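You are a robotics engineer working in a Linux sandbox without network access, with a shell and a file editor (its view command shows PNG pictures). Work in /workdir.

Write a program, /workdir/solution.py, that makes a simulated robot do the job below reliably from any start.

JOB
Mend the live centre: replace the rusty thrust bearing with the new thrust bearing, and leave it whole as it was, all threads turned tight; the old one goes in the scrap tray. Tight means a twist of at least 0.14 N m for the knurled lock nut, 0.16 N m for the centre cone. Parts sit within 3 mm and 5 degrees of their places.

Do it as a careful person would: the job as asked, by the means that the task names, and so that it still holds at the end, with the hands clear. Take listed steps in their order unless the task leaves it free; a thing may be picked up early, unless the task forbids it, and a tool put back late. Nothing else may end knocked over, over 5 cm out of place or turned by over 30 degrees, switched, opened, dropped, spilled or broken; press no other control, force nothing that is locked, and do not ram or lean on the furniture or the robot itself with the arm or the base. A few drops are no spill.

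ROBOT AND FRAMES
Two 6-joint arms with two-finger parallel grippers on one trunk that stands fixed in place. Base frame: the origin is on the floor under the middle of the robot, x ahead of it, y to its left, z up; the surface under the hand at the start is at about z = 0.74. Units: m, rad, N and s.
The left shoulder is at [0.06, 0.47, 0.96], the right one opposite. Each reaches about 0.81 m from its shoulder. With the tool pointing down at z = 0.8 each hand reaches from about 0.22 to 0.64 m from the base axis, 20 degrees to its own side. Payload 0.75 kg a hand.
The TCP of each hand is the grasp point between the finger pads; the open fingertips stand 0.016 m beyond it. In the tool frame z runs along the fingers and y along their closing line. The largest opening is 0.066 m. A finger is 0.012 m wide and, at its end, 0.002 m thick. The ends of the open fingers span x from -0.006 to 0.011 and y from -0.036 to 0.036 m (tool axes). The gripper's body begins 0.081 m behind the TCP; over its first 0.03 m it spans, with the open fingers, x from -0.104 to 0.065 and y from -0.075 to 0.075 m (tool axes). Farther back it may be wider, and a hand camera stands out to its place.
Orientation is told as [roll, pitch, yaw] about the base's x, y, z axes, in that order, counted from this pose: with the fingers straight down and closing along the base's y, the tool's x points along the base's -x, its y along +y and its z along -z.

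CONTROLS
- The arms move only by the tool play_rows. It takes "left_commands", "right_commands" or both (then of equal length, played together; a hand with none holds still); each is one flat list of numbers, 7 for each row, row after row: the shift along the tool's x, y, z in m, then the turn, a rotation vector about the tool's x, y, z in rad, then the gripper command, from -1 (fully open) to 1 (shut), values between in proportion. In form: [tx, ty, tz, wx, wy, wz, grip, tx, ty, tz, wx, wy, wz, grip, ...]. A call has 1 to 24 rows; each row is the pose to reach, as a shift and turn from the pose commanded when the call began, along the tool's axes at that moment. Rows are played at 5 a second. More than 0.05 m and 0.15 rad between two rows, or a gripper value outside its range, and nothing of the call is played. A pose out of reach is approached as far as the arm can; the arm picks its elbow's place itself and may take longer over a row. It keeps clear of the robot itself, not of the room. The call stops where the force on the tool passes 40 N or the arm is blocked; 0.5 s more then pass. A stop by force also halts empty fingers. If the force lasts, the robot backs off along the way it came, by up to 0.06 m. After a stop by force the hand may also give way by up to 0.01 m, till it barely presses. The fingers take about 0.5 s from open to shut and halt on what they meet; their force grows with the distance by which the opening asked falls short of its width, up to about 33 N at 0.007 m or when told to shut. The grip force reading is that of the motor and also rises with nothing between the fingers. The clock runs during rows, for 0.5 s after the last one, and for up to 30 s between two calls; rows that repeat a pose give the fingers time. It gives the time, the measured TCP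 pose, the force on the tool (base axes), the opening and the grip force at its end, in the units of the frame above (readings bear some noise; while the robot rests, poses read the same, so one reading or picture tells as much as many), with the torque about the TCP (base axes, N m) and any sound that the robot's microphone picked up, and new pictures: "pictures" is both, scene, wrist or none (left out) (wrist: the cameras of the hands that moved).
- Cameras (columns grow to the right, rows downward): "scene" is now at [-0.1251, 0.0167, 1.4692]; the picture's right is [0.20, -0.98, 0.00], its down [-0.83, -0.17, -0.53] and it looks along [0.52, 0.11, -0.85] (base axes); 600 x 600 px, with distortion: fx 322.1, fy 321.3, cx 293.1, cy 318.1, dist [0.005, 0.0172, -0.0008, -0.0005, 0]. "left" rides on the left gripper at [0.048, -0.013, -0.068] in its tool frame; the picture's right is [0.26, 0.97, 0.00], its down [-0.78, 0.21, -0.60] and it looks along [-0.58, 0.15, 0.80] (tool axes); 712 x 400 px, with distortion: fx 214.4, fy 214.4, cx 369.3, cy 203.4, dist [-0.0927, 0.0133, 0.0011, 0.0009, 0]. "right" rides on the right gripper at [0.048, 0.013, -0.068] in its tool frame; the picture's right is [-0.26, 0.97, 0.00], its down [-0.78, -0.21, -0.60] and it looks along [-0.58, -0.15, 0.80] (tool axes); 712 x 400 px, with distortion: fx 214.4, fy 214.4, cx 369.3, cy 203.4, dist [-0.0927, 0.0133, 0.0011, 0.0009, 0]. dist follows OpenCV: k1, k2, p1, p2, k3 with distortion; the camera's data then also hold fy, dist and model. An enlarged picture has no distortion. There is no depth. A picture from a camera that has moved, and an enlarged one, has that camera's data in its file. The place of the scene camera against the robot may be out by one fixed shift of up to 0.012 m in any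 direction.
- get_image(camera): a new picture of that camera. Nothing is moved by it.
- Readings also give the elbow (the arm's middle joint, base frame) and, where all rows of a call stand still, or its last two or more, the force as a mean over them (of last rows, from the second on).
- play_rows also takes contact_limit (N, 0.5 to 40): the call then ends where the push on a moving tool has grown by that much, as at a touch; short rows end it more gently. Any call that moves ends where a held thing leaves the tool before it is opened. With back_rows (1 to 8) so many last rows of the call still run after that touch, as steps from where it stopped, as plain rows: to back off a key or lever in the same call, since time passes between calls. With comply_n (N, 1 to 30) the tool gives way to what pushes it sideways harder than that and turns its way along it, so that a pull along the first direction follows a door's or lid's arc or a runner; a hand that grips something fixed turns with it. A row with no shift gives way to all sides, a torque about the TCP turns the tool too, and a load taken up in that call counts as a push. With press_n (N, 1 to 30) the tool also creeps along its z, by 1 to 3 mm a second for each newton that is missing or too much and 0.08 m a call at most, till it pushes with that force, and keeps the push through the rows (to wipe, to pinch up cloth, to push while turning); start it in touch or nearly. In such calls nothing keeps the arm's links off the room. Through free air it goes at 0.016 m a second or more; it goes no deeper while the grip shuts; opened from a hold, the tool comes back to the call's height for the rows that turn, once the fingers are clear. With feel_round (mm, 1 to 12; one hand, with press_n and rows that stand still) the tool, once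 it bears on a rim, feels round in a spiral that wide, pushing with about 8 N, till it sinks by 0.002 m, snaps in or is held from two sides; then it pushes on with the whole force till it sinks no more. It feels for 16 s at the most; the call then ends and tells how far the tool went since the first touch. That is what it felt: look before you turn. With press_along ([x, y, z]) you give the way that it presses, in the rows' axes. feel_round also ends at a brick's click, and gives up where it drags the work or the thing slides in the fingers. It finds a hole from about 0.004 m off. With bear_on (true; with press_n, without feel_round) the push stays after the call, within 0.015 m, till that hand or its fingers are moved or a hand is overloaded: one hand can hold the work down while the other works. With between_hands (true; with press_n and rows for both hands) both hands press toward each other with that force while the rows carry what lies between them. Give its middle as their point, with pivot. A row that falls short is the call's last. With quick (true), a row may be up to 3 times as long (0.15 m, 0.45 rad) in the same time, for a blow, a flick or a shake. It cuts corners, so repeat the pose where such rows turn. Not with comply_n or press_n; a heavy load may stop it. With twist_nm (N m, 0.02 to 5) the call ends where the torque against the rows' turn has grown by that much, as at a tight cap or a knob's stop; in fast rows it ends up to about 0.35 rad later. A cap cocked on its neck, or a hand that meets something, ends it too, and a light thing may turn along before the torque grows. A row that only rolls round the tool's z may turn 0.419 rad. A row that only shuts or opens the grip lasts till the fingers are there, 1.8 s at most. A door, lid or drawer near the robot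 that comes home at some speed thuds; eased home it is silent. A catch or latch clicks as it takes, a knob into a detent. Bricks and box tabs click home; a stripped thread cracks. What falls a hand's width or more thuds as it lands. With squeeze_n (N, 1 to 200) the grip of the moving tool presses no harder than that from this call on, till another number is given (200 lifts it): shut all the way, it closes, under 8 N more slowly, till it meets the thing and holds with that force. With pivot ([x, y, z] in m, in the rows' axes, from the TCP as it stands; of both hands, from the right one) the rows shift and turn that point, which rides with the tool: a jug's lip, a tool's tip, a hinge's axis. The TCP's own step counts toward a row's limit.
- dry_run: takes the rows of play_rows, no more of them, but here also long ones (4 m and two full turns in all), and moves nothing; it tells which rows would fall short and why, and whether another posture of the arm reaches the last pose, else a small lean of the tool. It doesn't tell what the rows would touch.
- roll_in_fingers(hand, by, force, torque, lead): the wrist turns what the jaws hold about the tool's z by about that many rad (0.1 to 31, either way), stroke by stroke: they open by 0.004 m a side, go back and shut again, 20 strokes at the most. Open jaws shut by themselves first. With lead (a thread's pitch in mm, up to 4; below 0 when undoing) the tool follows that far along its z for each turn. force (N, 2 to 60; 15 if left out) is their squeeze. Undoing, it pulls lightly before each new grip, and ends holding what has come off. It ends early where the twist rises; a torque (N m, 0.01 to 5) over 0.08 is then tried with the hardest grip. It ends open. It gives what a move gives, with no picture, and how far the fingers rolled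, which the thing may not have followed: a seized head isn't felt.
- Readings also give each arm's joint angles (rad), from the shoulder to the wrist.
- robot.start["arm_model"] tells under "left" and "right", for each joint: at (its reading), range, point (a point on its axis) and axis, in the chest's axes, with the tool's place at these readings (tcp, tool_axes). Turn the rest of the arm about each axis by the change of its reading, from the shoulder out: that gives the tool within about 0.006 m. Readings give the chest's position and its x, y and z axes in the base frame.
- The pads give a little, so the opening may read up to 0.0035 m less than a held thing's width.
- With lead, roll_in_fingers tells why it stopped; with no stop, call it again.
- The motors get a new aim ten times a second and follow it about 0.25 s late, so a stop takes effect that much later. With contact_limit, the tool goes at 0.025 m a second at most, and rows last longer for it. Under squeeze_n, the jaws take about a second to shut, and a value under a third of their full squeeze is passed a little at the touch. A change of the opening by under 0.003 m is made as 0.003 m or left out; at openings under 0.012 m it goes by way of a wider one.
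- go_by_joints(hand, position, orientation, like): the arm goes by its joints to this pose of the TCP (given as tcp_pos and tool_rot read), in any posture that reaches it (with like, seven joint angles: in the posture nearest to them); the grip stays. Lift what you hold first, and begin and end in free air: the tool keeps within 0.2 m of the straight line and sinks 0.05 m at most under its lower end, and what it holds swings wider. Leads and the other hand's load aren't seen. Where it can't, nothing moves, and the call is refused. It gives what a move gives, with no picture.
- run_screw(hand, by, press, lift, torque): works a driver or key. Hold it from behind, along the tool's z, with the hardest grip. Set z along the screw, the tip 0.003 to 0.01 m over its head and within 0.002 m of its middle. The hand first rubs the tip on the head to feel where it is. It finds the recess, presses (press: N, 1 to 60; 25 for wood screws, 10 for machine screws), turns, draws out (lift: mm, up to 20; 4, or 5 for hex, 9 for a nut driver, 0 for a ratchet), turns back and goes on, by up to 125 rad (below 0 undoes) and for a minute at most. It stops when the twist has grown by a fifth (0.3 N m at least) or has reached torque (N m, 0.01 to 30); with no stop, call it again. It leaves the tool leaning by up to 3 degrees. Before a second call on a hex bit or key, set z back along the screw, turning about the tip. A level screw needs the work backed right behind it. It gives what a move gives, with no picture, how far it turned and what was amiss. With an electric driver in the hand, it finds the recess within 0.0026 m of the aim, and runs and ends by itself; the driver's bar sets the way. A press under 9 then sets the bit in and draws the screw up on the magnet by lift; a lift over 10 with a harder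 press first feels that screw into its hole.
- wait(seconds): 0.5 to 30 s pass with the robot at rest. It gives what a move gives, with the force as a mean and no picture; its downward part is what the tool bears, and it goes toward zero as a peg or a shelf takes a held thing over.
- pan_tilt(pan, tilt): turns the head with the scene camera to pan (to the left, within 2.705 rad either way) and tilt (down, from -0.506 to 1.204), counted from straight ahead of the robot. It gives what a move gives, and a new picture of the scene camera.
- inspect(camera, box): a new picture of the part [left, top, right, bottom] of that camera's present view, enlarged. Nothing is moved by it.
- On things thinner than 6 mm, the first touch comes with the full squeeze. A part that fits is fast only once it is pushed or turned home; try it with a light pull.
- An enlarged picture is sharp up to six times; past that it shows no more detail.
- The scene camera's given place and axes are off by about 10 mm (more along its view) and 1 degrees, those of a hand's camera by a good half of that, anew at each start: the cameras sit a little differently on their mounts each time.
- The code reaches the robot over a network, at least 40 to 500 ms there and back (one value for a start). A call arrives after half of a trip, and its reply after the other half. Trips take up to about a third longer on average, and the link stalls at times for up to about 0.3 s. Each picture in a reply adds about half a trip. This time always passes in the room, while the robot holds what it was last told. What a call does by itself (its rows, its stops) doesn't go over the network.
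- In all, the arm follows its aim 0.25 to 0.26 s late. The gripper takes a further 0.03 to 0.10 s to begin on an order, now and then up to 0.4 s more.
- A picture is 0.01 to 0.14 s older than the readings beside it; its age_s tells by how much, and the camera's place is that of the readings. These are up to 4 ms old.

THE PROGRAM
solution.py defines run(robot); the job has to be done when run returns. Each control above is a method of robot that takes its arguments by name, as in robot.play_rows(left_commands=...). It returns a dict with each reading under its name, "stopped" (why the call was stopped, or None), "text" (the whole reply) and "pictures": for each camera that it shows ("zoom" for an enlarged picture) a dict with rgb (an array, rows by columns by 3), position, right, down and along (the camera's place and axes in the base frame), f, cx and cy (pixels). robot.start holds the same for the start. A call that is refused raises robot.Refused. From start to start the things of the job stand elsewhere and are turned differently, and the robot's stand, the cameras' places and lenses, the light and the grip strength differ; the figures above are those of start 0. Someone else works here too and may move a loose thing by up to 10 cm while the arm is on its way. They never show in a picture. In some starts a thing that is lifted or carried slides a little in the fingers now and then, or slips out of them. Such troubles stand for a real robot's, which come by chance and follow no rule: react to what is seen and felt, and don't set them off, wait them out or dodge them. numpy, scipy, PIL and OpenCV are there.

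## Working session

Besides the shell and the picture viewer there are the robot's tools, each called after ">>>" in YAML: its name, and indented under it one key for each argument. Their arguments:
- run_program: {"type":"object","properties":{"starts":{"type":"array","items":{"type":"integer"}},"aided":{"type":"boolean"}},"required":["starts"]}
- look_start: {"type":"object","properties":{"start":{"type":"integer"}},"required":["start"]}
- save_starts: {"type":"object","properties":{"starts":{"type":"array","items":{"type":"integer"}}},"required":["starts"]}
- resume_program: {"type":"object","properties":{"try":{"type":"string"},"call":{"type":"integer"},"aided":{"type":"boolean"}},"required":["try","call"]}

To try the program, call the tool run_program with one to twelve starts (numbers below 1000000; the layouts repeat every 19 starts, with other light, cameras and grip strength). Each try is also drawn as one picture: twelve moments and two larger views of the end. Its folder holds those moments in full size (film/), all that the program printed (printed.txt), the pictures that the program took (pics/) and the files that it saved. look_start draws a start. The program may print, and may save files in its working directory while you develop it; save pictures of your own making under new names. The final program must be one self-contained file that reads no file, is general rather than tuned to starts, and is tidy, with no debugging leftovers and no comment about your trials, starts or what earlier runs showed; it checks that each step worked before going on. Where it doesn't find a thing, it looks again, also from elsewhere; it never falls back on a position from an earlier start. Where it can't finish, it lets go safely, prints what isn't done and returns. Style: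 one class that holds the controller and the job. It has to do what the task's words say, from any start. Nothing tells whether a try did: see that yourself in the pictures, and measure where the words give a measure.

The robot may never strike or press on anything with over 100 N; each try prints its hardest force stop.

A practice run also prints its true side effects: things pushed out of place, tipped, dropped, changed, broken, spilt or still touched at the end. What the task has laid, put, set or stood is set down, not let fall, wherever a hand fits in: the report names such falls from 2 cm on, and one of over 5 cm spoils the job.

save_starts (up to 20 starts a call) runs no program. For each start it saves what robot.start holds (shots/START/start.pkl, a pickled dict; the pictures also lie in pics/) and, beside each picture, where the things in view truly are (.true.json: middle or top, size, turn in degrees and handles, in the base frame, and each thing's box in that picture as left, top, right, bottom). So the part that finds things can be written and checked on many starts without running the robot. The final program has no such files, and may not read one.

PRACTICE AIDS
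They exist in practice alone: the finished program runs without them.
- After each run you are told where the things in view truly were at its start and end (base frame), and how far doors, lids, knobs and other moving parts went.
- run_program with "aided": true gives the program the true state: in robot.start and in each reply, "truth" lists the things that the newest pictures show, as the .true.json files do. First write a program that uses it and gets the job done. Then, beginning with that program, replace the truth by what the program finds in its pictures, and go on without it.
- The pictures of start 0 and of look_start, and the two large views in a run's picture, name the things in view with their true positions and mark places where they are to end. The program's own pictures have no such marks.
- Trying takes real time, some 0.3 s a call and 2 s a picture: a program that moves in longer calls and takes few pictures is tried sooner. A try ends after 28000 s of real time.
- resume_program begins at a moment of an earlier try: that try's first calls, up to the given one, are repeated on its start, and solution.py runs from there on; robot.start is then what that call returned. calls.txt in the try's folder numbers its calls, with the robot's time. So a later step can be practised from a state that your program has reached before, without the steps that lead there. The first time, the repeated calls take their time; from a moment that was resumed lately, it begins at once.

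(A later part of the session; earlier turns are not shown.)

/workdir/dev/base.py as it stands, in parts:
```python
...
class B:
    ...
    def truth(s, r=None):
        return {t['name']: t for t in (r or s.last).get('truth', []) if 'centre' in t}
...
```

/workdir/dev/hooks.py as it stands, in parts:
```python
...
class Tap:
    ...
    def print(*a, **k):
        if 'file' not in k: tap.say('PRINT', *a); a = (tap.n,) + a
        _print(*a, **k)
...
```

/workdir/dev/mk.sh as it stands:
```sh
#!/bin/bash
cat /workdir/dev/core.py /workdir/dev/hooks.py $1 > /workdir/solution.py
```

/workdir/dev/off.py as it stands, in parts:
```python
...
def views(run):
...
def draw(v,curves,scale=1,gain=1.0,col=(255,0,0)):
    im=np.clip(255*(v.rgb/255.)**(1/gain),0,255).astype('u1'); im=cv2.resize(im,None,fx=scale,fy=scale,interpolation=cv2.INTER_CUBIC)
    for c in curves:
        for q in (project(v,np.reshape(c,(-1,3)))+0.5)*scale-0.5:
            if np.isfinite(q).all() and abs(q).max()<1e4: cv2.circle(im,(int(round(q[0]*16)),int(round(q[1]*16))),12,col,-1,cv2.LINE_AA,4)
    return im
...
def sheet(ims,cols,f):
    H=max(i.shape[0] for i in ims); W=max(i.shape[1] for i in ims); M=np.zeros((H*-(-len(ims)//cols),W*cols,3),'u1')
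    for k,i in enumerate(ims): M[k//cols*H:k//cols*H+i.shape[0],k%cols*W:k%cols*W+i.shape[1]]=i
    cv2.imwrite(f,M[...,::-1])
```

```bash
cd /workdir; ls runs | head -3; ls -d 02[4-9]* 03* | tr '\n' ' '; echo; cat dev/lg.sh; cat dev/hooks.py; cat dev/x5.py; cat dev/off.py; cat dev/res.py
```

```text
002_start0
003_start0
004_start0

#!/bin/bash
grep -v -e '  locate' -e '  align' -e leaflet -e ' tray [a-z]* tray' -e undo -e '  down' -e SOUND -e '  pull' -e mount -e joints /workdir/runs/$1/dbg.txt | sed 's/ thrust bearing//; s/sealed ball bearing/ball/; s/knurled lock //; s/brass //; s/centre cone/cone/; s/  */ /g' | cut -c1-150

# ---- dev only
import pickle, time, traceback
np.set_printoptions(precision=4, suppress=True, linewidth=200)
PARTS = {p.name: p for p in (NEW, RUSTY, SPACER, BALL, NUT, CONE)}; TRAYS = {t.name: t for t in (PARTS_TRAY, SCRAP_TRAY)}
def pack(j):
    d = {k: v for k, v in j.__dict__.items() if k not in ('robot', 'state', 'dbg', 'first_view')}
    d['tilts'] = {p.name: v for p, v in j.tilts.items()}; d['misses'] = [dict(w.__dict__, part=w.part.name) for w in j.misses]
    d['places'] = {p.name: v for p, v in j.places.items()}; d['trays'] = {t.name: v for t, v in j.trays.items()}
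    d['held'] = j.held and dict(j.held.__dict__, part=j.held.part.name)
    return d
def unpack_job(d):
    j = LiveCentreRepair.__new__(LiveCentreRepair); j.__dict__.update(d)
    j.places = {PARTS[k]: v for k, v in d.get('places', {}).items()}; j.trays = {TRAYS[k]: v for k, v in d.get('trays', {}).items()}
    j.held = d.get('held') and SimpleNamespace(**dict(d['held'], part=PARTS[d['held']['part']]))
    j.tilts = {PARTS[k]: v for k, v in d.get('tilts', {}).items()}; j.misses = [SimpleNamespace(**w) for w in d.get('misses', [])]; j.first_view = d.get('first_view') and SimpleNamespace(**d['first_view'])
    return j
class Tap:
    def __init__(s, robot):
        s._r = robot; s.start = robot.start; s.Refused = robot.Refused; s.log = []; s.n = 0; s.truth = {}; s.job = None; s.seen = {}
        s.rec('start', {}, robot.start)
    def rec(s, name, kw, r):
        d = {k: v for k, v in r.items() if k not in ('pictures', 'text')}
        d['cams'] = {c: {k: v for k, v in p.items() if k != 'rgb'} for c, p in (r.get('pictures') or {}).items()}
        if s.job is not None:
            d['job'] = pickle.loads(pickle.dumps(pack(s.job)))
            if s.log and 'job' in s.log[-1][3]:
                for k in ('model', 'lenses', 'nominal_mount', 'white'): d['job'][k] = s.log[-1][3]['job'][k] if s.n > 12 and len(s.log) > 12 else d['job'][k]
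        s.log.append((s.n, name, kw, d))
        for t in r.get('truth') or []:
            if 'centre' in t: s.truth[t['name']] = t; s.seen[t['name']] = s.n
        for l in (r.get('text') or '').split('\n'):
            if any(w in l.lower() for w in ('sound', 'heard', 'thud', 'crack', 'click', 'micro')): s.say('SOUND', l[:100])
    def say(s, *a):
        s.out = getattr(s, 'out', None) or open('dbg.txt', 'w'); print(s.n, *a, file=s.out, flush=True)
    def save(s):
        pickle.dump(s.log, open('log.pkl', 'wb'))
    def __getattr__(s, name):
        if name == 'out': raise AttributeError
        def f(**kw):
            r = getattr(s._r, name)(**kw); s.n += 1; s.rec(name, kw, r)
            if r.get('stopped') and 'asked' not in r['stopped']: s.say(name, 'STOPPED', str(r['stopped'])[:110])
            return r
        return f
def dbg(j, *a, part=None, at=None):
    tap = j.robot; extra = ''
    if not isinstance(tap, Tap): return print(*a)
    name = part and part.name.replace('new ', '')
    if name in tap.truth and tap.seen.get(name, -9) >= tap.n - (0 if at is not None else 1) and 'centre cone' in tap.truth:
        t = tap.truth[name]; tap.__dict__.setdefault('axis', np.array(tap.truth['centre cone']['centre']) * [1, 1, 0] if tap.n < 150 else j.plate[:3, 3] * [1, 1, 0])
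        c = np.array(t['centre']) - tap.axis + j.plate[:3, 3] * [1, 1, 0]
        extra = 'TRUE z %.4f tilt %s' % (c[2] - part.height / 2, t['tilt'])
        if at is not None: extra += ' err %s' % ((apply(at, UP * part.height / 2) - c) * 1e3).round(1)
    if a[0] == 'STEP': extra += ' t %.0f real %.0f' % (j.state['t'], time.time() - T0)
    tap.say(*a, extra)
LiveCentreRepair.dbg = dbg
T0 = time.time()
_print = print
def main(robot, go):
    global print
    tap = Tap(robot)
    if 'SNAP' in globals():
        import base64
        d = pickle.loads(base64.b64decode(SNAP)); state = d.pop('full_state'); tap.n = d.pop('n0'); tap.truth.update(d.pop('truth0'))
        j = unpack_job(d); j.robot = tap; j.state = state; tap.log[0] = (tap.n,) + tap.log[0][1:]
        j.reading = {h: j.read_pose(h) for h in j.reading}
    else: j = LiveCentreRepair(tap)
    tap.job = j
    def print(*a, **k):
        if 'file' not in k: tap.say('PRINT', *a); a = (tap.n,) + a
        _print(*a, **k)
    try: go(j, tap); tap.say('END t %.0f real %.0f' % (j.state['t'], time.time() - T0))
    except Exception: tap.say(traceback.format_exc()); raise
    finally: tap.save()
def go(j, tap): j.mend()
def run(robot): main(robot, go)
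def go(j, tap):
    seed = int(abs(j.state['left_tcp_pos'][0]) * 1e5) + SEED
    rng = np.random.default_rng(seed)
    j.prepare()
    def drop(part):
        spots = j.tray_spots(PARTS_TRAY, part) if part not in (RUSTY, NEW) else [np.array([j.plate[0, 3] - 0.04, -0.02, TABLE])]
        spot = spots[rng.integers(len(spots))]; share = min(rng.uniform(0.3, 1.3), 1)
        a = j.on_axis(0.895); b = np.r_[spot[:2], 0.895]; p = a + share * (b - a)
        goal = j.carry_pose(p, j.yaw_at('left', p, rng.uniform(-1, 1)))
        j.travel('left', nudge(goal, np.r_[0, 0, 0, rng.normal(0, 0.2, 2), 0]))
        j.held = None; j.grip['left'] = 1 - 2 * (2 * part.radius + 0.004) / FULL_OPENING
        step = np.r_[(b - a) / np.linalg.norm(b - a) * (0.01 if share < 1 else 0) + UP * (0 if share < 1 else 0.015), 0, 0, 0]
        try: j.play_twists('left', [step * k for k in (1, 2, 3)])
        except RuntimeError: pass
        j.call('wait', seconds=2); j.park('left'); j.call('get_image', camera='scene')
        t = tap.truth.get(part.name.replace('new ', ''), {})
        tap.say('DROP', part.name, t.get('centre'), t.get('tilt'))
        return t['centre'][2] > 0.7
    def regain(part):
        j.take('left', part); j.put_down(j.plan_resting())
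    for part in (CONE, NUT, BALL, SPACER, RUSTY):
        try:
            j.persist(j.lift_off, part)
            if drop(part):
                j.recover(part); j.persist(regain, part)
                t = tap.truth[part.name]; tap.say('BACK', part.name, t['centre'], t['tilt'])
        except RuntimeError as e:
            tap.say('LOST', part.name, e); j.let_go(); j.misses = []
SEED = 1
import sys,pickle,importlib.util,numpy as np,cv2
sys.path.insert(0,'/workdir/dev')
import cam
from core import *
import core
np.set_printoptions(precision=4,suppress=True,linewidth=170)
PARTS = {p.name: p for p in (NEW, RUSTY, SPACER, BALL, NUT, CONE)}; TRAYS = {t.name: t for t in (PARTS_TRAY, SCRAP_TRAY)}
LiveCentreRepair.dbg=lambda j,*a,**k: print(*a)
def unpack_job(d):
    j = LiveCentreRepair.__new__(LiveCentreRepair); j.__dict__.update(d)
    j.places = {PARTS[k]: v for k, v in d.get('places', {}).items()}; j.trays = {TRAYS[k]: v for k, v in d.get('trays', {}).items()}
    j.held = d.get('held') and SimpleNamespace(**dict(d['held'], part=PARTS[d['held']['part']]))
    j.tilts = {PARTS[k]: v for k, v in d.get('tilts', {}).items()}; j.misses = [SimpleNamespace(**w) for w in d.get('misses', [])]; j.first_view = d.get('first_view') and SimpleNamespace(**d['first_view'])
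    return j
def views(run):
    L=cam.runlog('/workdir/runs/'+run); out={}; truth={}
    for k,(n,name,kw,d,p,last) in enumerate(L):
        for t in d.get('truth') or []:
            if 'centre' in t: truth[t['name']]=t
        if name!='inspect' or not p: continue
        def make(k=k,d=d,p=p,last=last,kw=kw,truth=dict(truth)):
            j=unpack_job(L[min(k+1,len(L)-1)][3]['job']); j.state=last; j.model=L[0][3].get('arm_model') or j.model
            j.reading={h:j.read_pose(h) for h in ('left','right')}
            pic=cam.load(p['zoom']); pic.update(d['cams']['zoom']); c=kw['camera']
            v=SimpleNamespace(fields={},mask=1,camera=c,rgb=pic['rgb'],f=pic['f'],centre=np.array([pic['cx'],pic['cy']]),file=p['zoom'],truth=truth)
            if c=='scene': v.reading=camera_pose(pic); v.pose=nudge(v.reading,j.scene_error)
            else:
                v.reading=j.reading[c]=camera_pose(pic)@inverse(j.nominal_mount[c]); v.jacobian=j.jacobian(c); v.pose=j.tool(c)@j.mount(c)
            return j,v
        out[n]=make
    return out
def draw(v,curves,scale=1,gain=1.0,col=(255,0,0)):
    im=np.clip(255*(v.rgb/255.)**(1/gain),0,255).astype('u1'); im=cv2.resize(im,None,fx=scale,fy=scale,interpolation=cv2.INTER_CUBIC)
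    for c in curves:
        for q in (project(v,np.reshape(c,(-1,3)))+0.5)*scale-0.5:
            if np.isfinite(q).all() and abs(q).max()<1e4: cv2.circle(im,(int(round(q[0]*16)),int(round(q[1]*16))),12,col,-1,cv2.LINE_AA,4)
    return im
def circ(pose,r,h,n=48):
    a=np.arange(n)*2*np.pi/n; return apply(pose,np.c_[r*np.cos(a),r*np.sin(a),a*0+h])
def sheet(ims,cols,f):
    H=max(i.shape[0] for i in ims); W=max(i.shape[1] for i in ims); M=np.zeros((H*-(-len(ims)//cols),W*cols,3),'u1')
    for k,i in enumerate(ims): M[k//cols*H:k//cols*H+i.shape[0],k%cols*W:k%cols*W+i.shape[1]]=i
    cv2.imwrite(f,M[...,::-1])
#!/usr/bin/env python3
# res.py try call exp.py : build solution.py that resumes with the job state at that call
import sys,pickle,base64
run,call,exp=sys.argv[1],int(sys.argv[2]),sys.argv[3]
L=pickle.load(open(f'/workdir/runs/{run}/log.pkl','rb'))
nxt=[e for e in L if e[0]==call+1] or [L[-1]]; cur=[e for e in L if e[0]==call][0]
snap=dict(nxt[0][3]['job']); snap['grip']=cur[3]['job']['grip']
snap['full_state']={k:v for k,v in [e for e in L if e[0]<=call and 'left_tcp_pos' in e[3]][-1][3].items() if k not in('job','cams')}
snap['n0']=call; snap['truth0']={t['name']:t for e in L if e[0]<=call for t in (e[3].get('truth') or []) if 'centre' in t}
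if 'model' not in snap:
    snap['model']=L[0][3]['arm_model']; snap['lenses']={k:dict(v,size=(600,600) if k=='scene' else (712,400)) for k,v in L[0][3]['cams'].items()}
sys.path.insert(0,'/workdir/dev'); import off
V=off.views(run); ks=[k for k in sorted(V) if k<=min(call,50) and V[k]()[1].camera=='scene' and V[k]()[1].f<700]
if ks: v=V[ks[-1]]()[1]; snap['first_view']=dict(rgb=v.rgb,f=v.f,centre=v.centre)
src=open('/workdir/dev/core.py').read()+open('/workdir/dev/hooks.py').read()+open(exp).read()+f'\nSNAP={base64.b64encode(pickle.dumps(snap))!r}\n'
open('/workdir/solution.py','w').write(src)ls: cannot access '02[4-9]*': No such file or directory
ls: cannot access '03*': No such file or directory
```

```bash
cd /workdir; for r in 026_start5 026_start1 024_start5 024_start1 030_start5 030_start1; do [ -f $r/dbg.txt ] && { echo == $r; grep -E "put |pick (left|right)" $r/dbg.txt | cut -c1-170 | head -12; }; done
```

```text
(no output)
```

```bash
cd /workdir/runs; ls -d 02[4-9]* 03* | tr '\n' ' '; for r in 026_start5 026_start1 024_start5 024_start1 024_start10 026_start10 030_start5 030_start1; do [ -f $r/dbg.txt ] && { echo == $r; grep -E " put |pick (left|right)" $r/dbg.txt | cut -c1-170 | head -7; }; done
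```

```text
024_start0 024_start1 024_start10 024_start17 024_start2 024_start3 024_start5 024_start7 025_start0 026_start11 026_start12 026_start13 026_start14 026_start15 026_start16 026_start18 026_start29 026_start4 026_start6 026_start8 026_start9 027_start12 028_start12 028_start14 028_start3 029_start0 029_start1 029_start10 029_start11 029_start13 029_start15 029_start2 029_start3 029_start4 029_start5 029_start8 029_start9 030_start1 030_start10 030_start5 == 024_start5
204 put left centre cone [0.3674 0.4634 0.744 ] yaw -0.80 lean 0.0 gap 0.016 cost -0.62 
273 put left knurled lock nut [0.2843 0.3488 0.744 ] yaw -0.89 lean 0.0 gap 0.012 cost 0.65 
298 put left sealed ball bearing [0.3683 0.3494 0.744 ] yaw -0.76 lean 0.0 gap 0.008 cost 0.80 
324 put left brass spacer [0.4  0.06 0.74] yaw -0.88 lean 0.0 gap 0.036 cost 1.20 
352 put left rusty thrust bearing [ 0.26 -0.08  0.74] yaw -0.70 lean 0.0 gap 0.028 cost 0.14 
364 pick right rusty thrust bearing [ 0.2599 -0.0848  0.74  ] yaw 1.09 lean 0.0 gap 0.036 cost 0.00 
400 put right rusty thrust bearing [ 0.4058 -0.0896  0.744 ] yaw 0.05 lean 0.0 gap 0.015 cost 0.25 
== 024_start1
99 put left centre cone [0.4747 0.4688 0.744 ] yaw -0.78 lean 0.0 gap 0.017 cost -0.74 
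169 put left knurled lock nut [0.3903 0.3551 0.744 ] yaw -0.85 lean 0.0 gap 0.011 cost 0.71 
197 put left sealed ball bearing [0.4743 0.3548 0.744 ] yaw -0.79 lean 0.0 gap 0.008 cost 0.86 
224 put left brass spacer [0.3907 0.4691 0.744 ] yaw 0.65 lean 0.0 gap 0.007 cost 0.91 
250 put left rusty thrust bearing [0.3598 0.0512 0.744 ] yaw -1.47 lean 0.0 gap 0.015 cost 0.24 
258 pick left new thrust bearing [0.5086 0.0736 0.74  ] yaw -0.72 lean 0.1 gap 0.032 cost 0.10 
297 pick left brass spacer [0.391  0.4679 0.744 ] yaw -0.01 lean 0.2 gap 0.012 cost 0.49 
== 024_start10
126 put left centre cone [0.5245 0.364  0.744 ] yaw -0.74 lean 0.0 gap 0.017 cost -0.70 
220 put left knurled lock nut [0.4418 0.2491 0.744 ] yaw -0.91 lean 0.0 gap 0.011 cost 0.69 
248 put left sealed ball bearing [0.5258 0.25   0.744 ] yaw 0.73 lean 0.0 gap 0.009 cost 0.83 
272 put left brass spacer [0.4405 0.3631 0.744 ] yaw -0.66 lean 0.0 gap 0.006 cost 0.90 
352 put left rusty thrust bearing [ 0.34 -0.02  0.74] yaw -1.05 lean 0.0 gap 0.024 cost 0.22 
364 pick right rusty thrust bearing [ 0.338  -0.0171  0.74  ] yaw 1.93 lean 0.0 gap 0.026 cost 0.05 
400 pick right rusty thrust bearing [ 0.3414 -0.0855  0.74  ] yaw 0.68 lean 0.0 gap 0.023 cost 0.01 
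== 030_start5
250 pick left knurled lock nut [0.3833 0.4379 0.744 ] [-0.2276  1.5041  0.    ] yaw 0.15 lean -0.5 gap 0.008 cost 0.95 
255 pick left knurled lock nut [0.3938 0.4233 0.744 ] [-0.0506  1.5199  0.    ] yaw 0.03 lean -0.5 gap 0.006 cost 0.99 
281 pick left knurled lock nut [0.3827 0.4373 0.744 ] [-0.2276  1.5043  0.    ] yaw 0.15 lean -0.5 gap 0.008 cost 1.54 
306 pick left knurled lock nut [0.3819 0.4373 0.744 ] [-0.2833  1.5281  0.    ] yaw 0.18 lean -0.5 gap 0.008 cost 2.16 
447 pick left sealed ball bearing [0.3559 0.3966 0.744 ] [0. 0. 0.] yaw 0.52 lean 0.0 gap 0.021 cost 0.08 
461 put left sealed ball bearing [0.2805 0.3509 0.744 ] yaw 0.79 lean 0.0 gap 0.010 cost 0.74 
518 pick left brass spacer [0.282  0.4605 0.744 ] [0. 0. 0.] yaw 5.63 lean -0.1 gap 0.017 cost 0.28 
== 030_start1
380 pick left sealed ball bearing [0.5107 0.37   0.744 ] [0. 0. 0.] yaw 4.58 lean 0.0 gap 0.004 cost 0.60 
395 put left sealed ball bearing [0.4267 0.4043 0.744 ] yaw 0.65 lean 0.0 gap 0.012 cost 0.77 
496 pick left brass spacer [0.5277 0.3325 0.74  ] [0. 0. 0.] yaw 4.58 lean 0.0 gap 0.005 cost 0.59 
511 put left brass spacer [0.51   0.3929 0.744 ] yaw 6.15 lean 0.0 gap 0.011 cost 0.78 
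564 pick right rusty thrust bearing [0.4597 0.0021 0.74  ] [-0.8043  1.3186  0.    ] yaw 0.55 lean 0.2 gap 0.003 cost 1.51 
580 put right rusty thrust bearing [0.28 0.2  0.74] yaw 4.58 lean -0.8 gap 0.007 cost 1.29 
590 pick left rusty thrust bearing [0.2808 0.2078 0.74  ] [0. 0. 0.] yaw 5.37 lean 0.0 gap 0.036 cost 0.00 
```

```bash
cd /workdir; grep -n "def obstacles" -A18 dev/core_026.py; grep -n "def clearance" -A10 dev/core_026.py; grep -n "HAND_BOXES = " -A5 dev/core_026.py;  grep -n "    def plan(" -A28 dev/core_026.py; grep -n "def carry_pose" -A6 dev/core_026.py
```

```text
890:    def obstacles(self, without):
891-        """Points on all that stands on the bench, but for one part."""
892-        points = [apply(self.plate, box_walls(size)) for size in (PLATE_SIZE, BLOCK_SIZE)]
893-        points += [column(self.plate[:3, 3], 0.02, NEW.seat), column(self.plate[:3, 3], 0.007, SPINDLE_TOP)]
894-        points += [apply(pose, box_walls(tray.size)) for tray, pose in self.trays.items()]
895-        points += [column(place, part.radius, place[2] + part.height)
896-                   for part, place in self.places.items() if part != without]
897-        if self.leaflet is not None:
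898-            shares = grid(np.linspace(0, 1, 36), np.linspace(0, 1, 26))
899-            points.append(apply(self.leaflet, LEAFLET[0] + shares @ (LEAFLET[[1, 3]] - LEAFLET[0])))
900-        return np.concatenate(points)
901-
902-    def plan(self, hand, part, spots, leans, margin=0.018):
903-        """The best way for a hand to be at a part on one of the spots (pairs of cost and place), or None."""
904-        obstacles = self.obstacles(part)
905-        ways = [(cost + abs(lean) + 0.05 * abs(twist) + 0.3 * abs(lean * np.sin(twist)), place, twist, lean)
906-                for cost, place in spots for twist in np.linspace(-2.6, 2.6, 41) for lean in leans]
907-        best = None
908-        for cost, place, twist, lean in sorted(ways, key=lambda way: way[0]):
179:def clearance(tool, opening, points):
180-    """The least distance between the hand and the points."""
181-    local = apply(inverse(tool), points)[:, None]
182-    x_from, x_to, half, z_from, z_to, share = HAND_BOXES.T
183-    low, high = np.c_[x_from, -half - share * opening, z_from], np.c_[x_to, half + share * opening, z_to]
184-    return np.linalg.norm(np.maximum(np.maximum(low - local, local - high), 0), axis=2).min(initial=1)
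185-
186-
187-def camera_pose(picture):
188-    u, _, v = np.linalg.svd(np.array([picture['right'], picture['down'], picture['along']]).T)
189-    return frame(picture['position'], u @ v)
35:HAND_BOXES = np.array([[-0.006, 0.011, 0.006, 0.006, 0.016, 0.5], [-0.011, 0.013, 0.012, -0.006, 0.006, 0.5],
36-                       [-0.014, 0.015, 0.016, -0.015, -0.006, 0.5], [-0.02, 0.02, 0.025, -0.035, -0.015, 0.5],
37-                       [-0.03, 0.03, 0.035, -0.081, -0.035, 0.5], [0.03, 0.068, 0.03, -0.1, -0.055, 0],
38-                       [-0.035, 0.035, 0.075, -0.111, -0.081, 0], [-0.104, -0.03, 0.025, -0.14, -0.081, 0],
39-                       [-0.055, 0.055, 0.055, -0.25, -0.111, 0]])
40-SMALL_LEANS = (0, 0.1, -0.1, 0.2, -0.2)
902:    def plan(self, hand, part, spots, leans, margin=0.018):
903-        """The best way for a hand to be at a part on one of the spots (pairs of cost and place), or None."""
904-        obstacles = self.obstacles(part)
905-        ways = [(cost + abs(lean) + 0.05 * abs(twist) + 0.3 * abs(lean * np.sin(twist)), place, twist, lean)
906-                for cost, place in spots for twist in np.linspace(-2.6, 2.6, 41) for lean in leans]
907-        best = None
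908-        for cost, place, twist, lean in sorted(ways, key=lambda way: way[0]):
909-            if best and cost > best.cost:
910-                break
911-            yaw = self.yaw_at(hand, place, twist)
912-            tool = grasp_pose(part, place, yaw, lean)
913-            if not 0.23 < stretch(hand, tool) < REACH or lean * np.cos(twist) < -0.21:
914-                continue
915-            gap = clearance(tool, 2 * part.radius + margin, obstacles[apart(obstacles, place) < 0.22])
916-            cost += 30 * max(0.022 - gap, 0)
917-            if gap > 0.002 and not (best and best.cost < cost):
918-                best = SimpleNamespace(hand=hand, part=part, place=place, yaw=yaw, lean=lean, cost=cost, gap=gap)
919-        return best
920-
921-    def free_spots(self, part, places, room):
922-        """Those of the places that have room round them."""
923-        obstacles = self.obstacles(part)
924-        return [place for place in places if apart(obstacles, place).min() > part.radius + room]
925-
926-    def tray_spots(self, tray, part):
927-        if tray not in self.trays:
928-            return []
929-        reach = np.array(tray.size[:2]) / 2 - tray.inset
930-        places = apply(self.trays[tray], grid(*[np.linspace(-half, half, tray.rows) for half in reach], [TRAY_FLOOR - TABLE]))
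956:    def carry_pose(self, place, yaw):
957-        """The tool's pose that holds the part upright at a place."""
958-        return frame(place, turn(UP * yaw)) @ inverse(self.held.pose)
959-
960-    def grasp(self, hand, part, lean, squeeze=200):
961-        """Shut the fingers; tells whether they then hold something as wide as the part."""
962-        self.set_opening(hand, 0, squeeze)
```

```bash
cd /workdir/runs; grep -H -E "PRINT" 01[5-9]*/dbg.txt 02[0-6]*/dbg.txt | sed 's/\/dbg.txt//' | cut -c1-150 | awk -F: '{c[$1]++; if (c[$1]<=3) print}'
```

```text
021_start0:77 PRINT Trouble: the centre cone sticks on the spindle.
021_start0:103 PRINT Trouble: stopped in row 7 (left hand): the force on the tool passed its limit at 40 N (the readings are from after the stop); the
021_start0:104 PRINT Trouble: the centre cone slipped out of the fingers.
021_start10:83 PRINT Trouble: the centre cone sticks on the spindle.
021_start10:111 PRINT Trouble: stopped in row 7 (left hand): the force on the tool passed its limit at 40 N (the readings are from after the stop); th
021_start10:112 PRINT Trouble: stopped in row 7 (left hand): the force on the tool passed its limit at 40 N (the readings are from after the stop); th
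021_start3:71 PRINT Trouble: the centre cone sticks on the spindle.
021_start3:95 PRINT Trouble: stopped in row 19 (left hand): the force on the tool passed its limit at 42 N (the readings are from after the stop); the
021_start3:328 PRINT Trouble: the right arm could not be calibrated.
021_start7:162 PRINT Trouble: the sealed ball bearing slipped out of the fingers.
021_start7:310 PRINT Trouble: the new thrust bearing is not seen on its seat.
021_start7:324 PRINT Trouble: the new thrust bearing is not seen on its seat.
022_start0:103 PRINT start [0.4284 0.129  0.8525] j6 -2.74 Tz 0.01 w 0.0403 {'centre': [0.43, 0.13, 0.87], 'yaw': 85.0, 'tilt': 0}
022_start0:105 PRINT ('ccw', False) [0.4282 0.1289 0.8524] j6 -2.709 Tz -0.15 w 0.0403 {'centre': [0.43, 0.13, 0.87], 'yaw': 87.0, 'tilt': 0}
022_start0:107 PRINT ('ccw', False) [0.4282 0.1288 0.8524] j6 -2.705 Tz -0.62 w 0.0403 {'centre': [0.43, 0.13, 0.87], 'yaw': 87.0, 'tilt': 0}
023_start0:103 PRINT start [0.4284 0.129  0.8525] j6 -2.74 Tz 0.01 w 0.0403 [0.0, -0.4, -0.8] {'centre': [0.43, 0.13, 0.87], 'yaw': 85.0, 'tilt': 0}
023_start0:105 PRINT pull [0.428  0.1291 0.8563] j6 -2.74 Tz 0.0 w 0.0403 [-0.3, -0.5, -7.5] {'centre': [0.43, 0.13, 0.874], 'yaw': 85.0, 'tilt': 1}
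023_start0:107 PRINT pull [0.4274 0.1296 0.8608] j6 -2.74 Tz -0.01 w 0.0403 [2.6, -3.1, -8.2] {'centre': [0.429, 0.13, 0.878], 'yaw': 85.0, 'tilt': 1}
024_start0:276 PRINT Trouble: the new thrust bearing is not where it was.
024_start1:63 PRINT Trouble: stopped in row 6 (left hand): the force on the tool passed its limit at 40 N (the readings are from after the stop); the 
024_start10:73 PRINT Trouble: the centre cone sticks on the spindle.
024_start10:74 PRINT Trouble: stopped in row 1 (left hand): the force on the tool passed its limit at 40 N (the readings are from after the stop); the
024_start10:304 PRINT Trouble: the rusty thrust bearing sticks on the spindle.
024_start17:63 PRINT Trouble: stopped in row 5 (left hand): the force on the tool passed its limit at 40 N (the readings are from after the stop); the
024_start3:64 PRINT Trouble: stopped in row 5 (left hand): the force on the tool passed its limit at 40 N (the readings are from after the stop); the 
024_start5:70 PRINT Trouble: stopped in row 6 (left hand): the force on the tool passed its limit at 40 N (the readings are from after the stop); the 
024_start5:103 PRINT Trouble: the centre cone sticks on the spindle.
024_start5:151 PRINT Trouble: the centre cone sticks on the spindle.
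024_start7:58 PRINT Trouble: stopped in row 6 (left hand): the force on the tool passed its limit at 40 N (the readings are from after the stop); the 
024_start7:88 PRINT Trouble: stopped in row 6 (left hand): the force on the tool passed its limit at 40 N (the readings are from after the stop); the 
024_start7:221 PRINT Trouble: the sealed ball bearing slipped out of the fingers.
025_start0:712 PRINT centre cone -0.012 -0.16 -0.22 -0.30/-66/0.01 -0.27 -0.26 -0.26/-63/0.05 -0.27 -0.28 -0.24/-61/0.08 -0.25 -0.23 -0.24/-59/0.13 -0
025_start0:847 PRINT knurled lock nut -0.012 -0.04 -0.15 -0.21/134/0.01 -0.18 -0.20 -0.19/134/0.05 -0.15 -0.16 -0.14/134/0.10 -0.05 -0.08 -0.08/134/0.
025_start0:943 PRINT knurled lock nut 0.024 0.05 0.08 0.08/156/0.60 0.12 0.10 0.10/152/0.53 0.13 0.12 0.17/148/0.46 0.20 0.18 0.22/145/0.39 0.20 0.23 
026_start11:361 PRINT Trouble: the sealed ball bearing is not where it was.
026_start12:258 PRINT Trouble: the rusty thrust bearing is not where it was.
026_start12:302 PRINT Trouble: the fingers missed the rusty thrust bearing.
026_start12:339 PRINT Trouble: the fingers missed the rusty thrust bearing.
026_start14:403 PRINT Trouble: the knurled lock nut slipped out of the fingers.
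026_start14:420 PRINT Trouble: the knurled lock nut is not where it was.
026_start14:437 PRINT Trouble: the knurled lock nut is not where it was.
026_start16:234 PRINT Trouble: the new thrust bearing is not where it was.
026_start16:490 PRINT Trouble: the knurled lock nut slipped out of the fingers.
026_start29:77 PRINT Trouble: stopped in row 6 (left hand): the force on the tool passed its limit at 40 N (the readings are from after the stop); the
026_start6:72 PRINT Trouble: the centre cone slipped out of the fingers.
026_start6:73 PRINT Trouble: stopped in row 1 (left hand): the held thing left the tool; the commanded pose is now the measured one.
```

```bash
cd /workdir; for r in 030_start10 030_start5 030_start1; do echo == $r; dev/lg.sh $r | awk '/DROP cone/{f=1} /STEP lift_off nut/{f=0} f' | head -14; done; for r in runs/029_*; do grep -h "DROP centre" $r/dbg.txt; done
```

```text
== 030_start10
130 DROP cone [0.014, 0.209, 0.066] 90
== 030_start5
87 DROP cone [0.448, 0.332, 0.764] 103
90 see scene new [0.262 0.0018 0.74 ] score 0.54 warm -0.04 tilt 0 TRUE z 0.7395 tilt 0 err [-0.3 0.6 0.5]
90 STEP regain cone 0 t 140 real 111
93 see scene cone [0.4567 0.3287 0.7366] score 0.20 warm -0.05 tilt 90 TRUE z 0.7120 tilt 103 err [13.4 -3.5 -6.1]
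94 see scene cone [0.4531 0.3274 0.7405] score 0.21 warm -0.05 tilt 91 TRUE z 0.7120 tilt 103 err [ 9.8 -4.8 -1.9]
95 see scene cone [0.4261 0.3466 0.7439] score 0.17 warm -0.13 tilt 87 TRUE z 0.7120 tilt 103 err [-17.2 14.4 3.9]
96 see scene cone [0.257 0.4697 0.741 ] score 0.14 warm -0.21 tilt 92 TRUE z 0.7120 tilt 103 err [-186.3 137.5 -0.2]
97 see scene cone [0.2357 0.4355 0.744 ] score 0.14 warm -0.19 tilt 0 TRUE z 0.7120 tilt 103 err [-207.6 103.3 32. ]
98 see scene cone [0.2919 0.3245 0.7455] score 0.18 warm -0.23 tilt 90 TRUE z 0.7120 tilt 103 err [-151.4 -7.7 2.8]
103 see left cone [0.3233 0.1877 0.78 ] score 0.29 warm -0.08 tilt 0 TRUE z 0.7120 tilt 103 err [-120.1 -144.5 68. ]
104 see left cone [0.4329 0.3218 0.7376] score 0.19 warm -0.01 tilt 91 TRUE z 0.7120 tilt 103 err [-10.4 -10.4 -4.6]
105 see left cone [0.2936 0.4677 0.7405] score 0.21 warm -0.14 tilt 93 TRUE z 0.7120 tilt 103 err [-149.7 135.5 0. ]
106 see left cone [0.4323 0.3215 0.7387] score 0.19 warm -0.01 tilt 91 TRUE z 0.7120 tilt 103 err [-11.1 -10.7 -3.4]
107 see left cone [ 0.3751 -0.099 0.746 ] score 0.22 warm 1.43 tilt 90 TRUE z 0.7120 tilt 103 err [ -68.2 -431.2 3. ]
== 030_start1
86 DROP cone [0.438, 0.541, 0.77] 115
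89 see scene new [0.5093 0.0734 0.74 ] score 0.46 warm -0.03 tilt 0 TRUE z 0.7395 tilt 0 err [0.1 0.2 0.5]
89 STEP regain cone 0 t 132 real 103
92 see scene cone [0.4922 0.5111 0.7405] score 0.18 warm -0.22 tilt 89 TRUE z 0.7180 tilt 115 err [ 52. -36.1 -7.5]
93 see scene cone [0.4877 0.5125 0.7449] score 0.20 warm -0.20 tilt 87 TRUE z 0.7180 tilt 115 err [ 47.5 -34.7 -1.3]
94 see scene cone [0.5007 0.3516 0.7413] score 0.14 warm -0.07 tilt 87 TRUE z 0.7180 tilt 115 err [ 60.5 -195.6 -5.1]
95 see scene cone [0.4973 0.2012 0.74 ] score 0.22 warm -0.08 tilt 0 TRUE z 0.7180 tilt 115 err [ 57.2 -346.1 22. ]
96 see scene cone [0.4971 0.2011 0.74 ] score 0.22 warm -0.07 tilt 0 TRUE z 0.7180 tilt 115 err [ 57. -346.1 22. ]
97 see scene cone [0.5326 0.564 0.7406] score 0.15 warm -0.08 tilt 88 TRUE z 0.7180 tilt 115 err [92.4 16.8 -6.5]
102 see left cone [ 0.596 -0.078 0.7439] score 0.18 warm 0.02 tilt 90 TRUE z 0.7180 tilt 115 err [ 155.8 -625.2 -5. ]
103 see left cone [0.3503 0.047 0.7428] score 0.21 warm 1.21 tilt 91 TRUE z 0.7180 tilt 115 err [ -89.9 -500.3 -5.5]
104 see left cone [0.4334 0.3348 0.7402] score 0.18 warm -0.02 tilt 87 TRUE z 0.7180 tilt 115 err [ -6.8 -212.4 -6.4]
105 see left cone [0.3803 0.0948 0.7461] score 0.19 warm -0.02 tilt 91 TRUE z 0.7180 tilt 115 err [ -59.8 -452.4 -2.4]
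106 see left cone [0.3249 0.0234 0.7383] score 0.22 warm 1.31 tilt 90 TRUE z 0.7180 tilt 115 err [-115.3 -523.8 -10.4]
82 PRINT DROP centre cone [0.448 0.263 0.895] True {'centre': [0.365, 0.297, 0.767], 'yaw': -55.0, 'tilt': 97}
73 PRINT DROP centre cone [0.473 0.348 0.895] True {'centre': [0.534, 0.419, 0.766], 'yaw': -64.0, 'tilt': 110}
84 PRINT DROP centre cone [0.449 0.442 0.895] True {'centre': [0.443, 0.412, 0.765], 'yaw': -35.0, 'tilt': 90}
78 PRINT DROP centre cone [0.303 0.254 0.895] True {'centre': [0.37, 0.313, 0.765], 'yaw': 135.0, 'tilt': 90}
75 PRINT DROP centre cone [0.3   0.301 0.895] True {'centre': [0.191, 0.219, 0.761], 'yaw': 178.0, 'tilt': 90}
76 PRINT DROP centre cone [0.436 0.225 0.895] True {'centre': [0.515, 0.203, 0.761], 'yaw': 73.0, 'tilt': 90}
75 PRINT DROP centre cone [0.523 0.453 0.895] True {'centre': [0.515, 0.463, 0.796], 'yaw': -26.0, 'tilt': 0}
78 PRINT DROP centre cone [0.437 0.469 0.895] True {'centre': [0.027, 0.293, 0.021], 'yaw': 92.0, 'tilt': 90}
85 PRINT DROP centre cone [0.357 0.308 0.895] True {'centre': [0.396, 0.408, 0.765], 'yaw': 0.0, 'tilt': 90}
76 PRINT DROP centre cone [0.469 0.395 0.895] True {'centre': [0.386, 0.428, 0.765], 'yaw': 68.0, 'tilt': 90}
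78 PRINT DROP centre cone [0.354 0.29  0.895] True {'centre': [0.347, 0.32, 0.761], 'yaw': -140.0, 'tilt': 90}
```

```bash
cd /workdir; cat > dev/t2.py <<'E'
from off import *
def true_pose(part,t):
    return t
ims=[]
for run,ns in (('030_start5',(93,104,255,261)),('030_start1',(92,93))):
    V=views(run)
    for n in ns:
        j,v=V[n]()
        im=draw(v,[],gain=1.2)
        s=460/max(im.shape[:2]); ims.append(cv2.resize(im,None,fx=s,fy=s,interpolation=cv2.INTER_AREA))
        print(run,n,v.camera,v.rgb.shape,v.f,v.truth['centre cone'],v.truth['knurled lock nut'])
sheet(ims,3,'/tmp/a.png')
E
cd dev; python3 t2.py
```

```text
030_start5 93 scene (600, 600, 3) 1542.8 {'name': 'centre cone', 'centre': [0.448, 0.332, 0.764], 'size': [0.042, 0.042, 0.104], 'yaw': -122.0, 'tilt': 103, 'foot_top_z': [0.726, 0.803]} {'name': 'knurled lock nut', 'centre': [0.33, 0.18, 0.871], 'size': [0.027, 0.027, 0.015], 'yaw': -90.0, 'tilt': 0, 'foot_top_z': [0.863, 0.878]}
030_start5 104 left (398, 712, 3) 573.8 {'name': 'centre cone', 'centre': [0.448, 0.332, 0.764], 'size': [0.042, 0.042, 0.104], 'yaw': -122.0, 'tilt': 103, 'foot_top_z': [0.726, 0.803]} {'name': 'knurled lock nut', 'centre': [0.33, 0.18, 0.871], 'size': [0.027, 0.027, 0.015], 'yaw': -90.0, 'tilt': 0, 'foot_top_z': [0.863, 0.878]}
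030_start5 255 left (398, 712, 3) 367.6 {'name': 'centre cone', 'centre': [0.448, 0.332, 0.764], 'size': [0.042, 0.042, 0.104], 'yaw': -123.0, 'tilt': 103, 'foot_top_z': [0.725, 0.803]} {'name': 'knurled lock nut', 'centre': [0.387, 0.438, 0.758], 'size': [0.027, 0.027, 0.015], 'yaw': 101.0, 'tilt': 90, 'foot_top_z': [0.741, 0.774]}
030_start5 261 left (398, 712, 3) 392.6 {'name': 'centre cone', 'centre': [0.448, 0.332, 0.764], 'size': [0.042, 0.042, 0.104], 'yaw': -123.0, 'tilt': 103, 'foot_top_z': [0.725, 0.803]} {'name': 'knurled lock nut', 'centre': [0.387, 0.438, 0.758], 'size': [0.027, 0.027, 0.015], 'yaw': 101.0, 'tilt': 90, 'foot_top_z': [0.741, 0.774]}
030_start1 92 scene (600, 600, 3) 1666.4 {'name': 'centre cone', 'centre': [0.438, 0.541, 0.77], 'size': [0.042, 0.042, 0.104], 'yaw': 162.0, 'tilt': 115, 'foot_top_z': [0.722, 0.819]} {'name': 'knurled lock nut', 'centre': [0.43, 0.18, 0.871], 'size': [0.027, 0.027, 0.015], 'yaw': -90.0, 'tilt': 0, 'foot_top_z': [0.863, 0.878]}
030_start1 93 scene (600, 600, 3) 1666.4 {'name': 'centre cone', 'centre': [0.438, 0.541, 0.77], 'size': [0.042, 0.042, 0.104], 'yaw': 162.0, 'tilt': 115, 'foot_top_z': [0.722, 0.819]} {'name': 'knurled lock nut', 'centre': [0.43, 0.18, 0.871], 'size': [0.027, 0.027, 0.015], 'yaw': -90.0, 'tilt': 0, 'foot_top_z': [0.863, 0.878]}
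```

View /tmp/a.png

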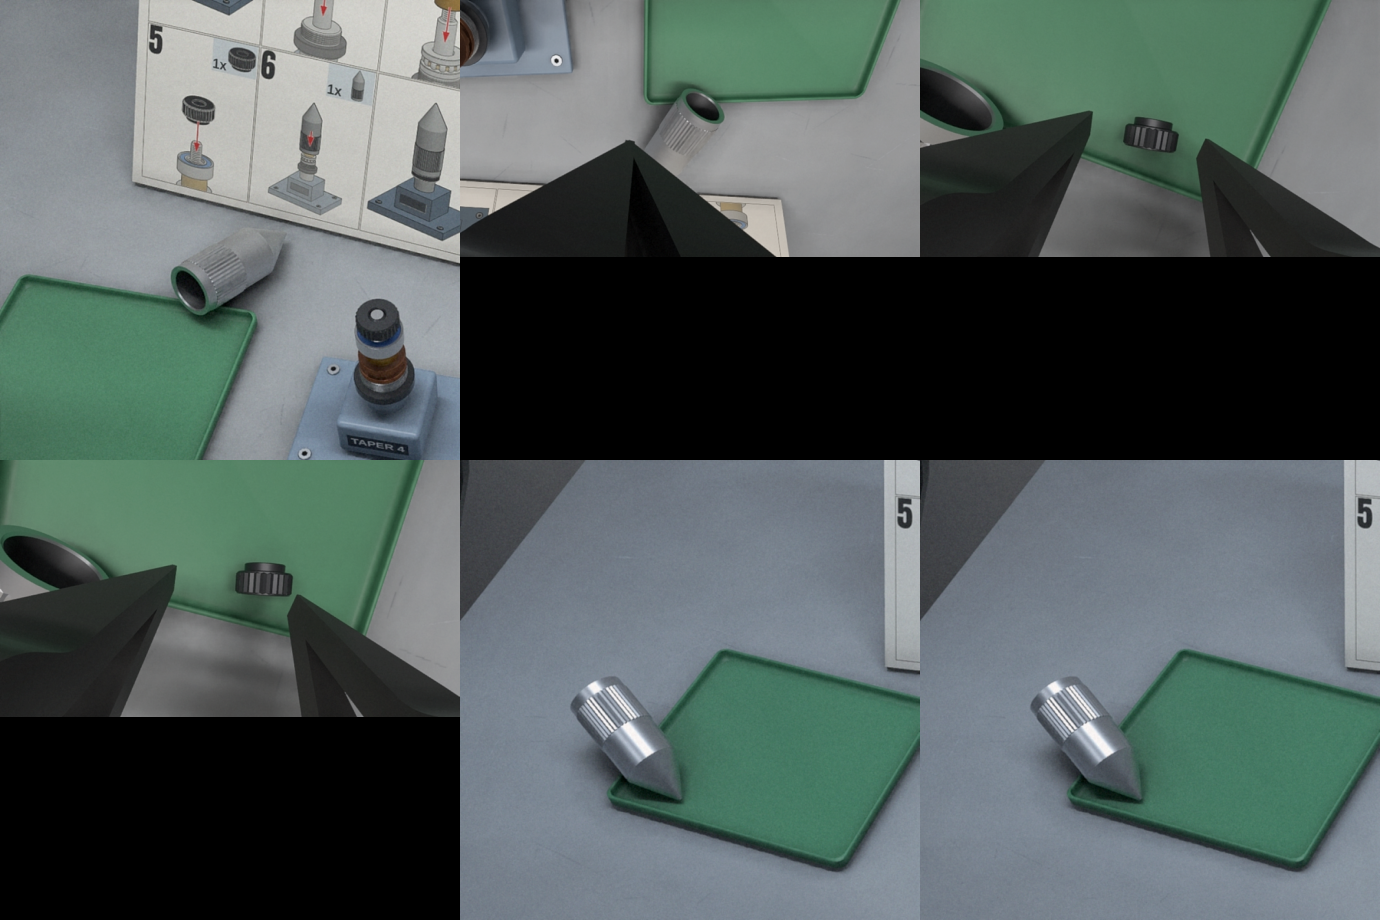

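```bash
cd /workdir; cp dev/core.py dev/core_031.py; dev/mk.sh
```

```text
(no output)
```

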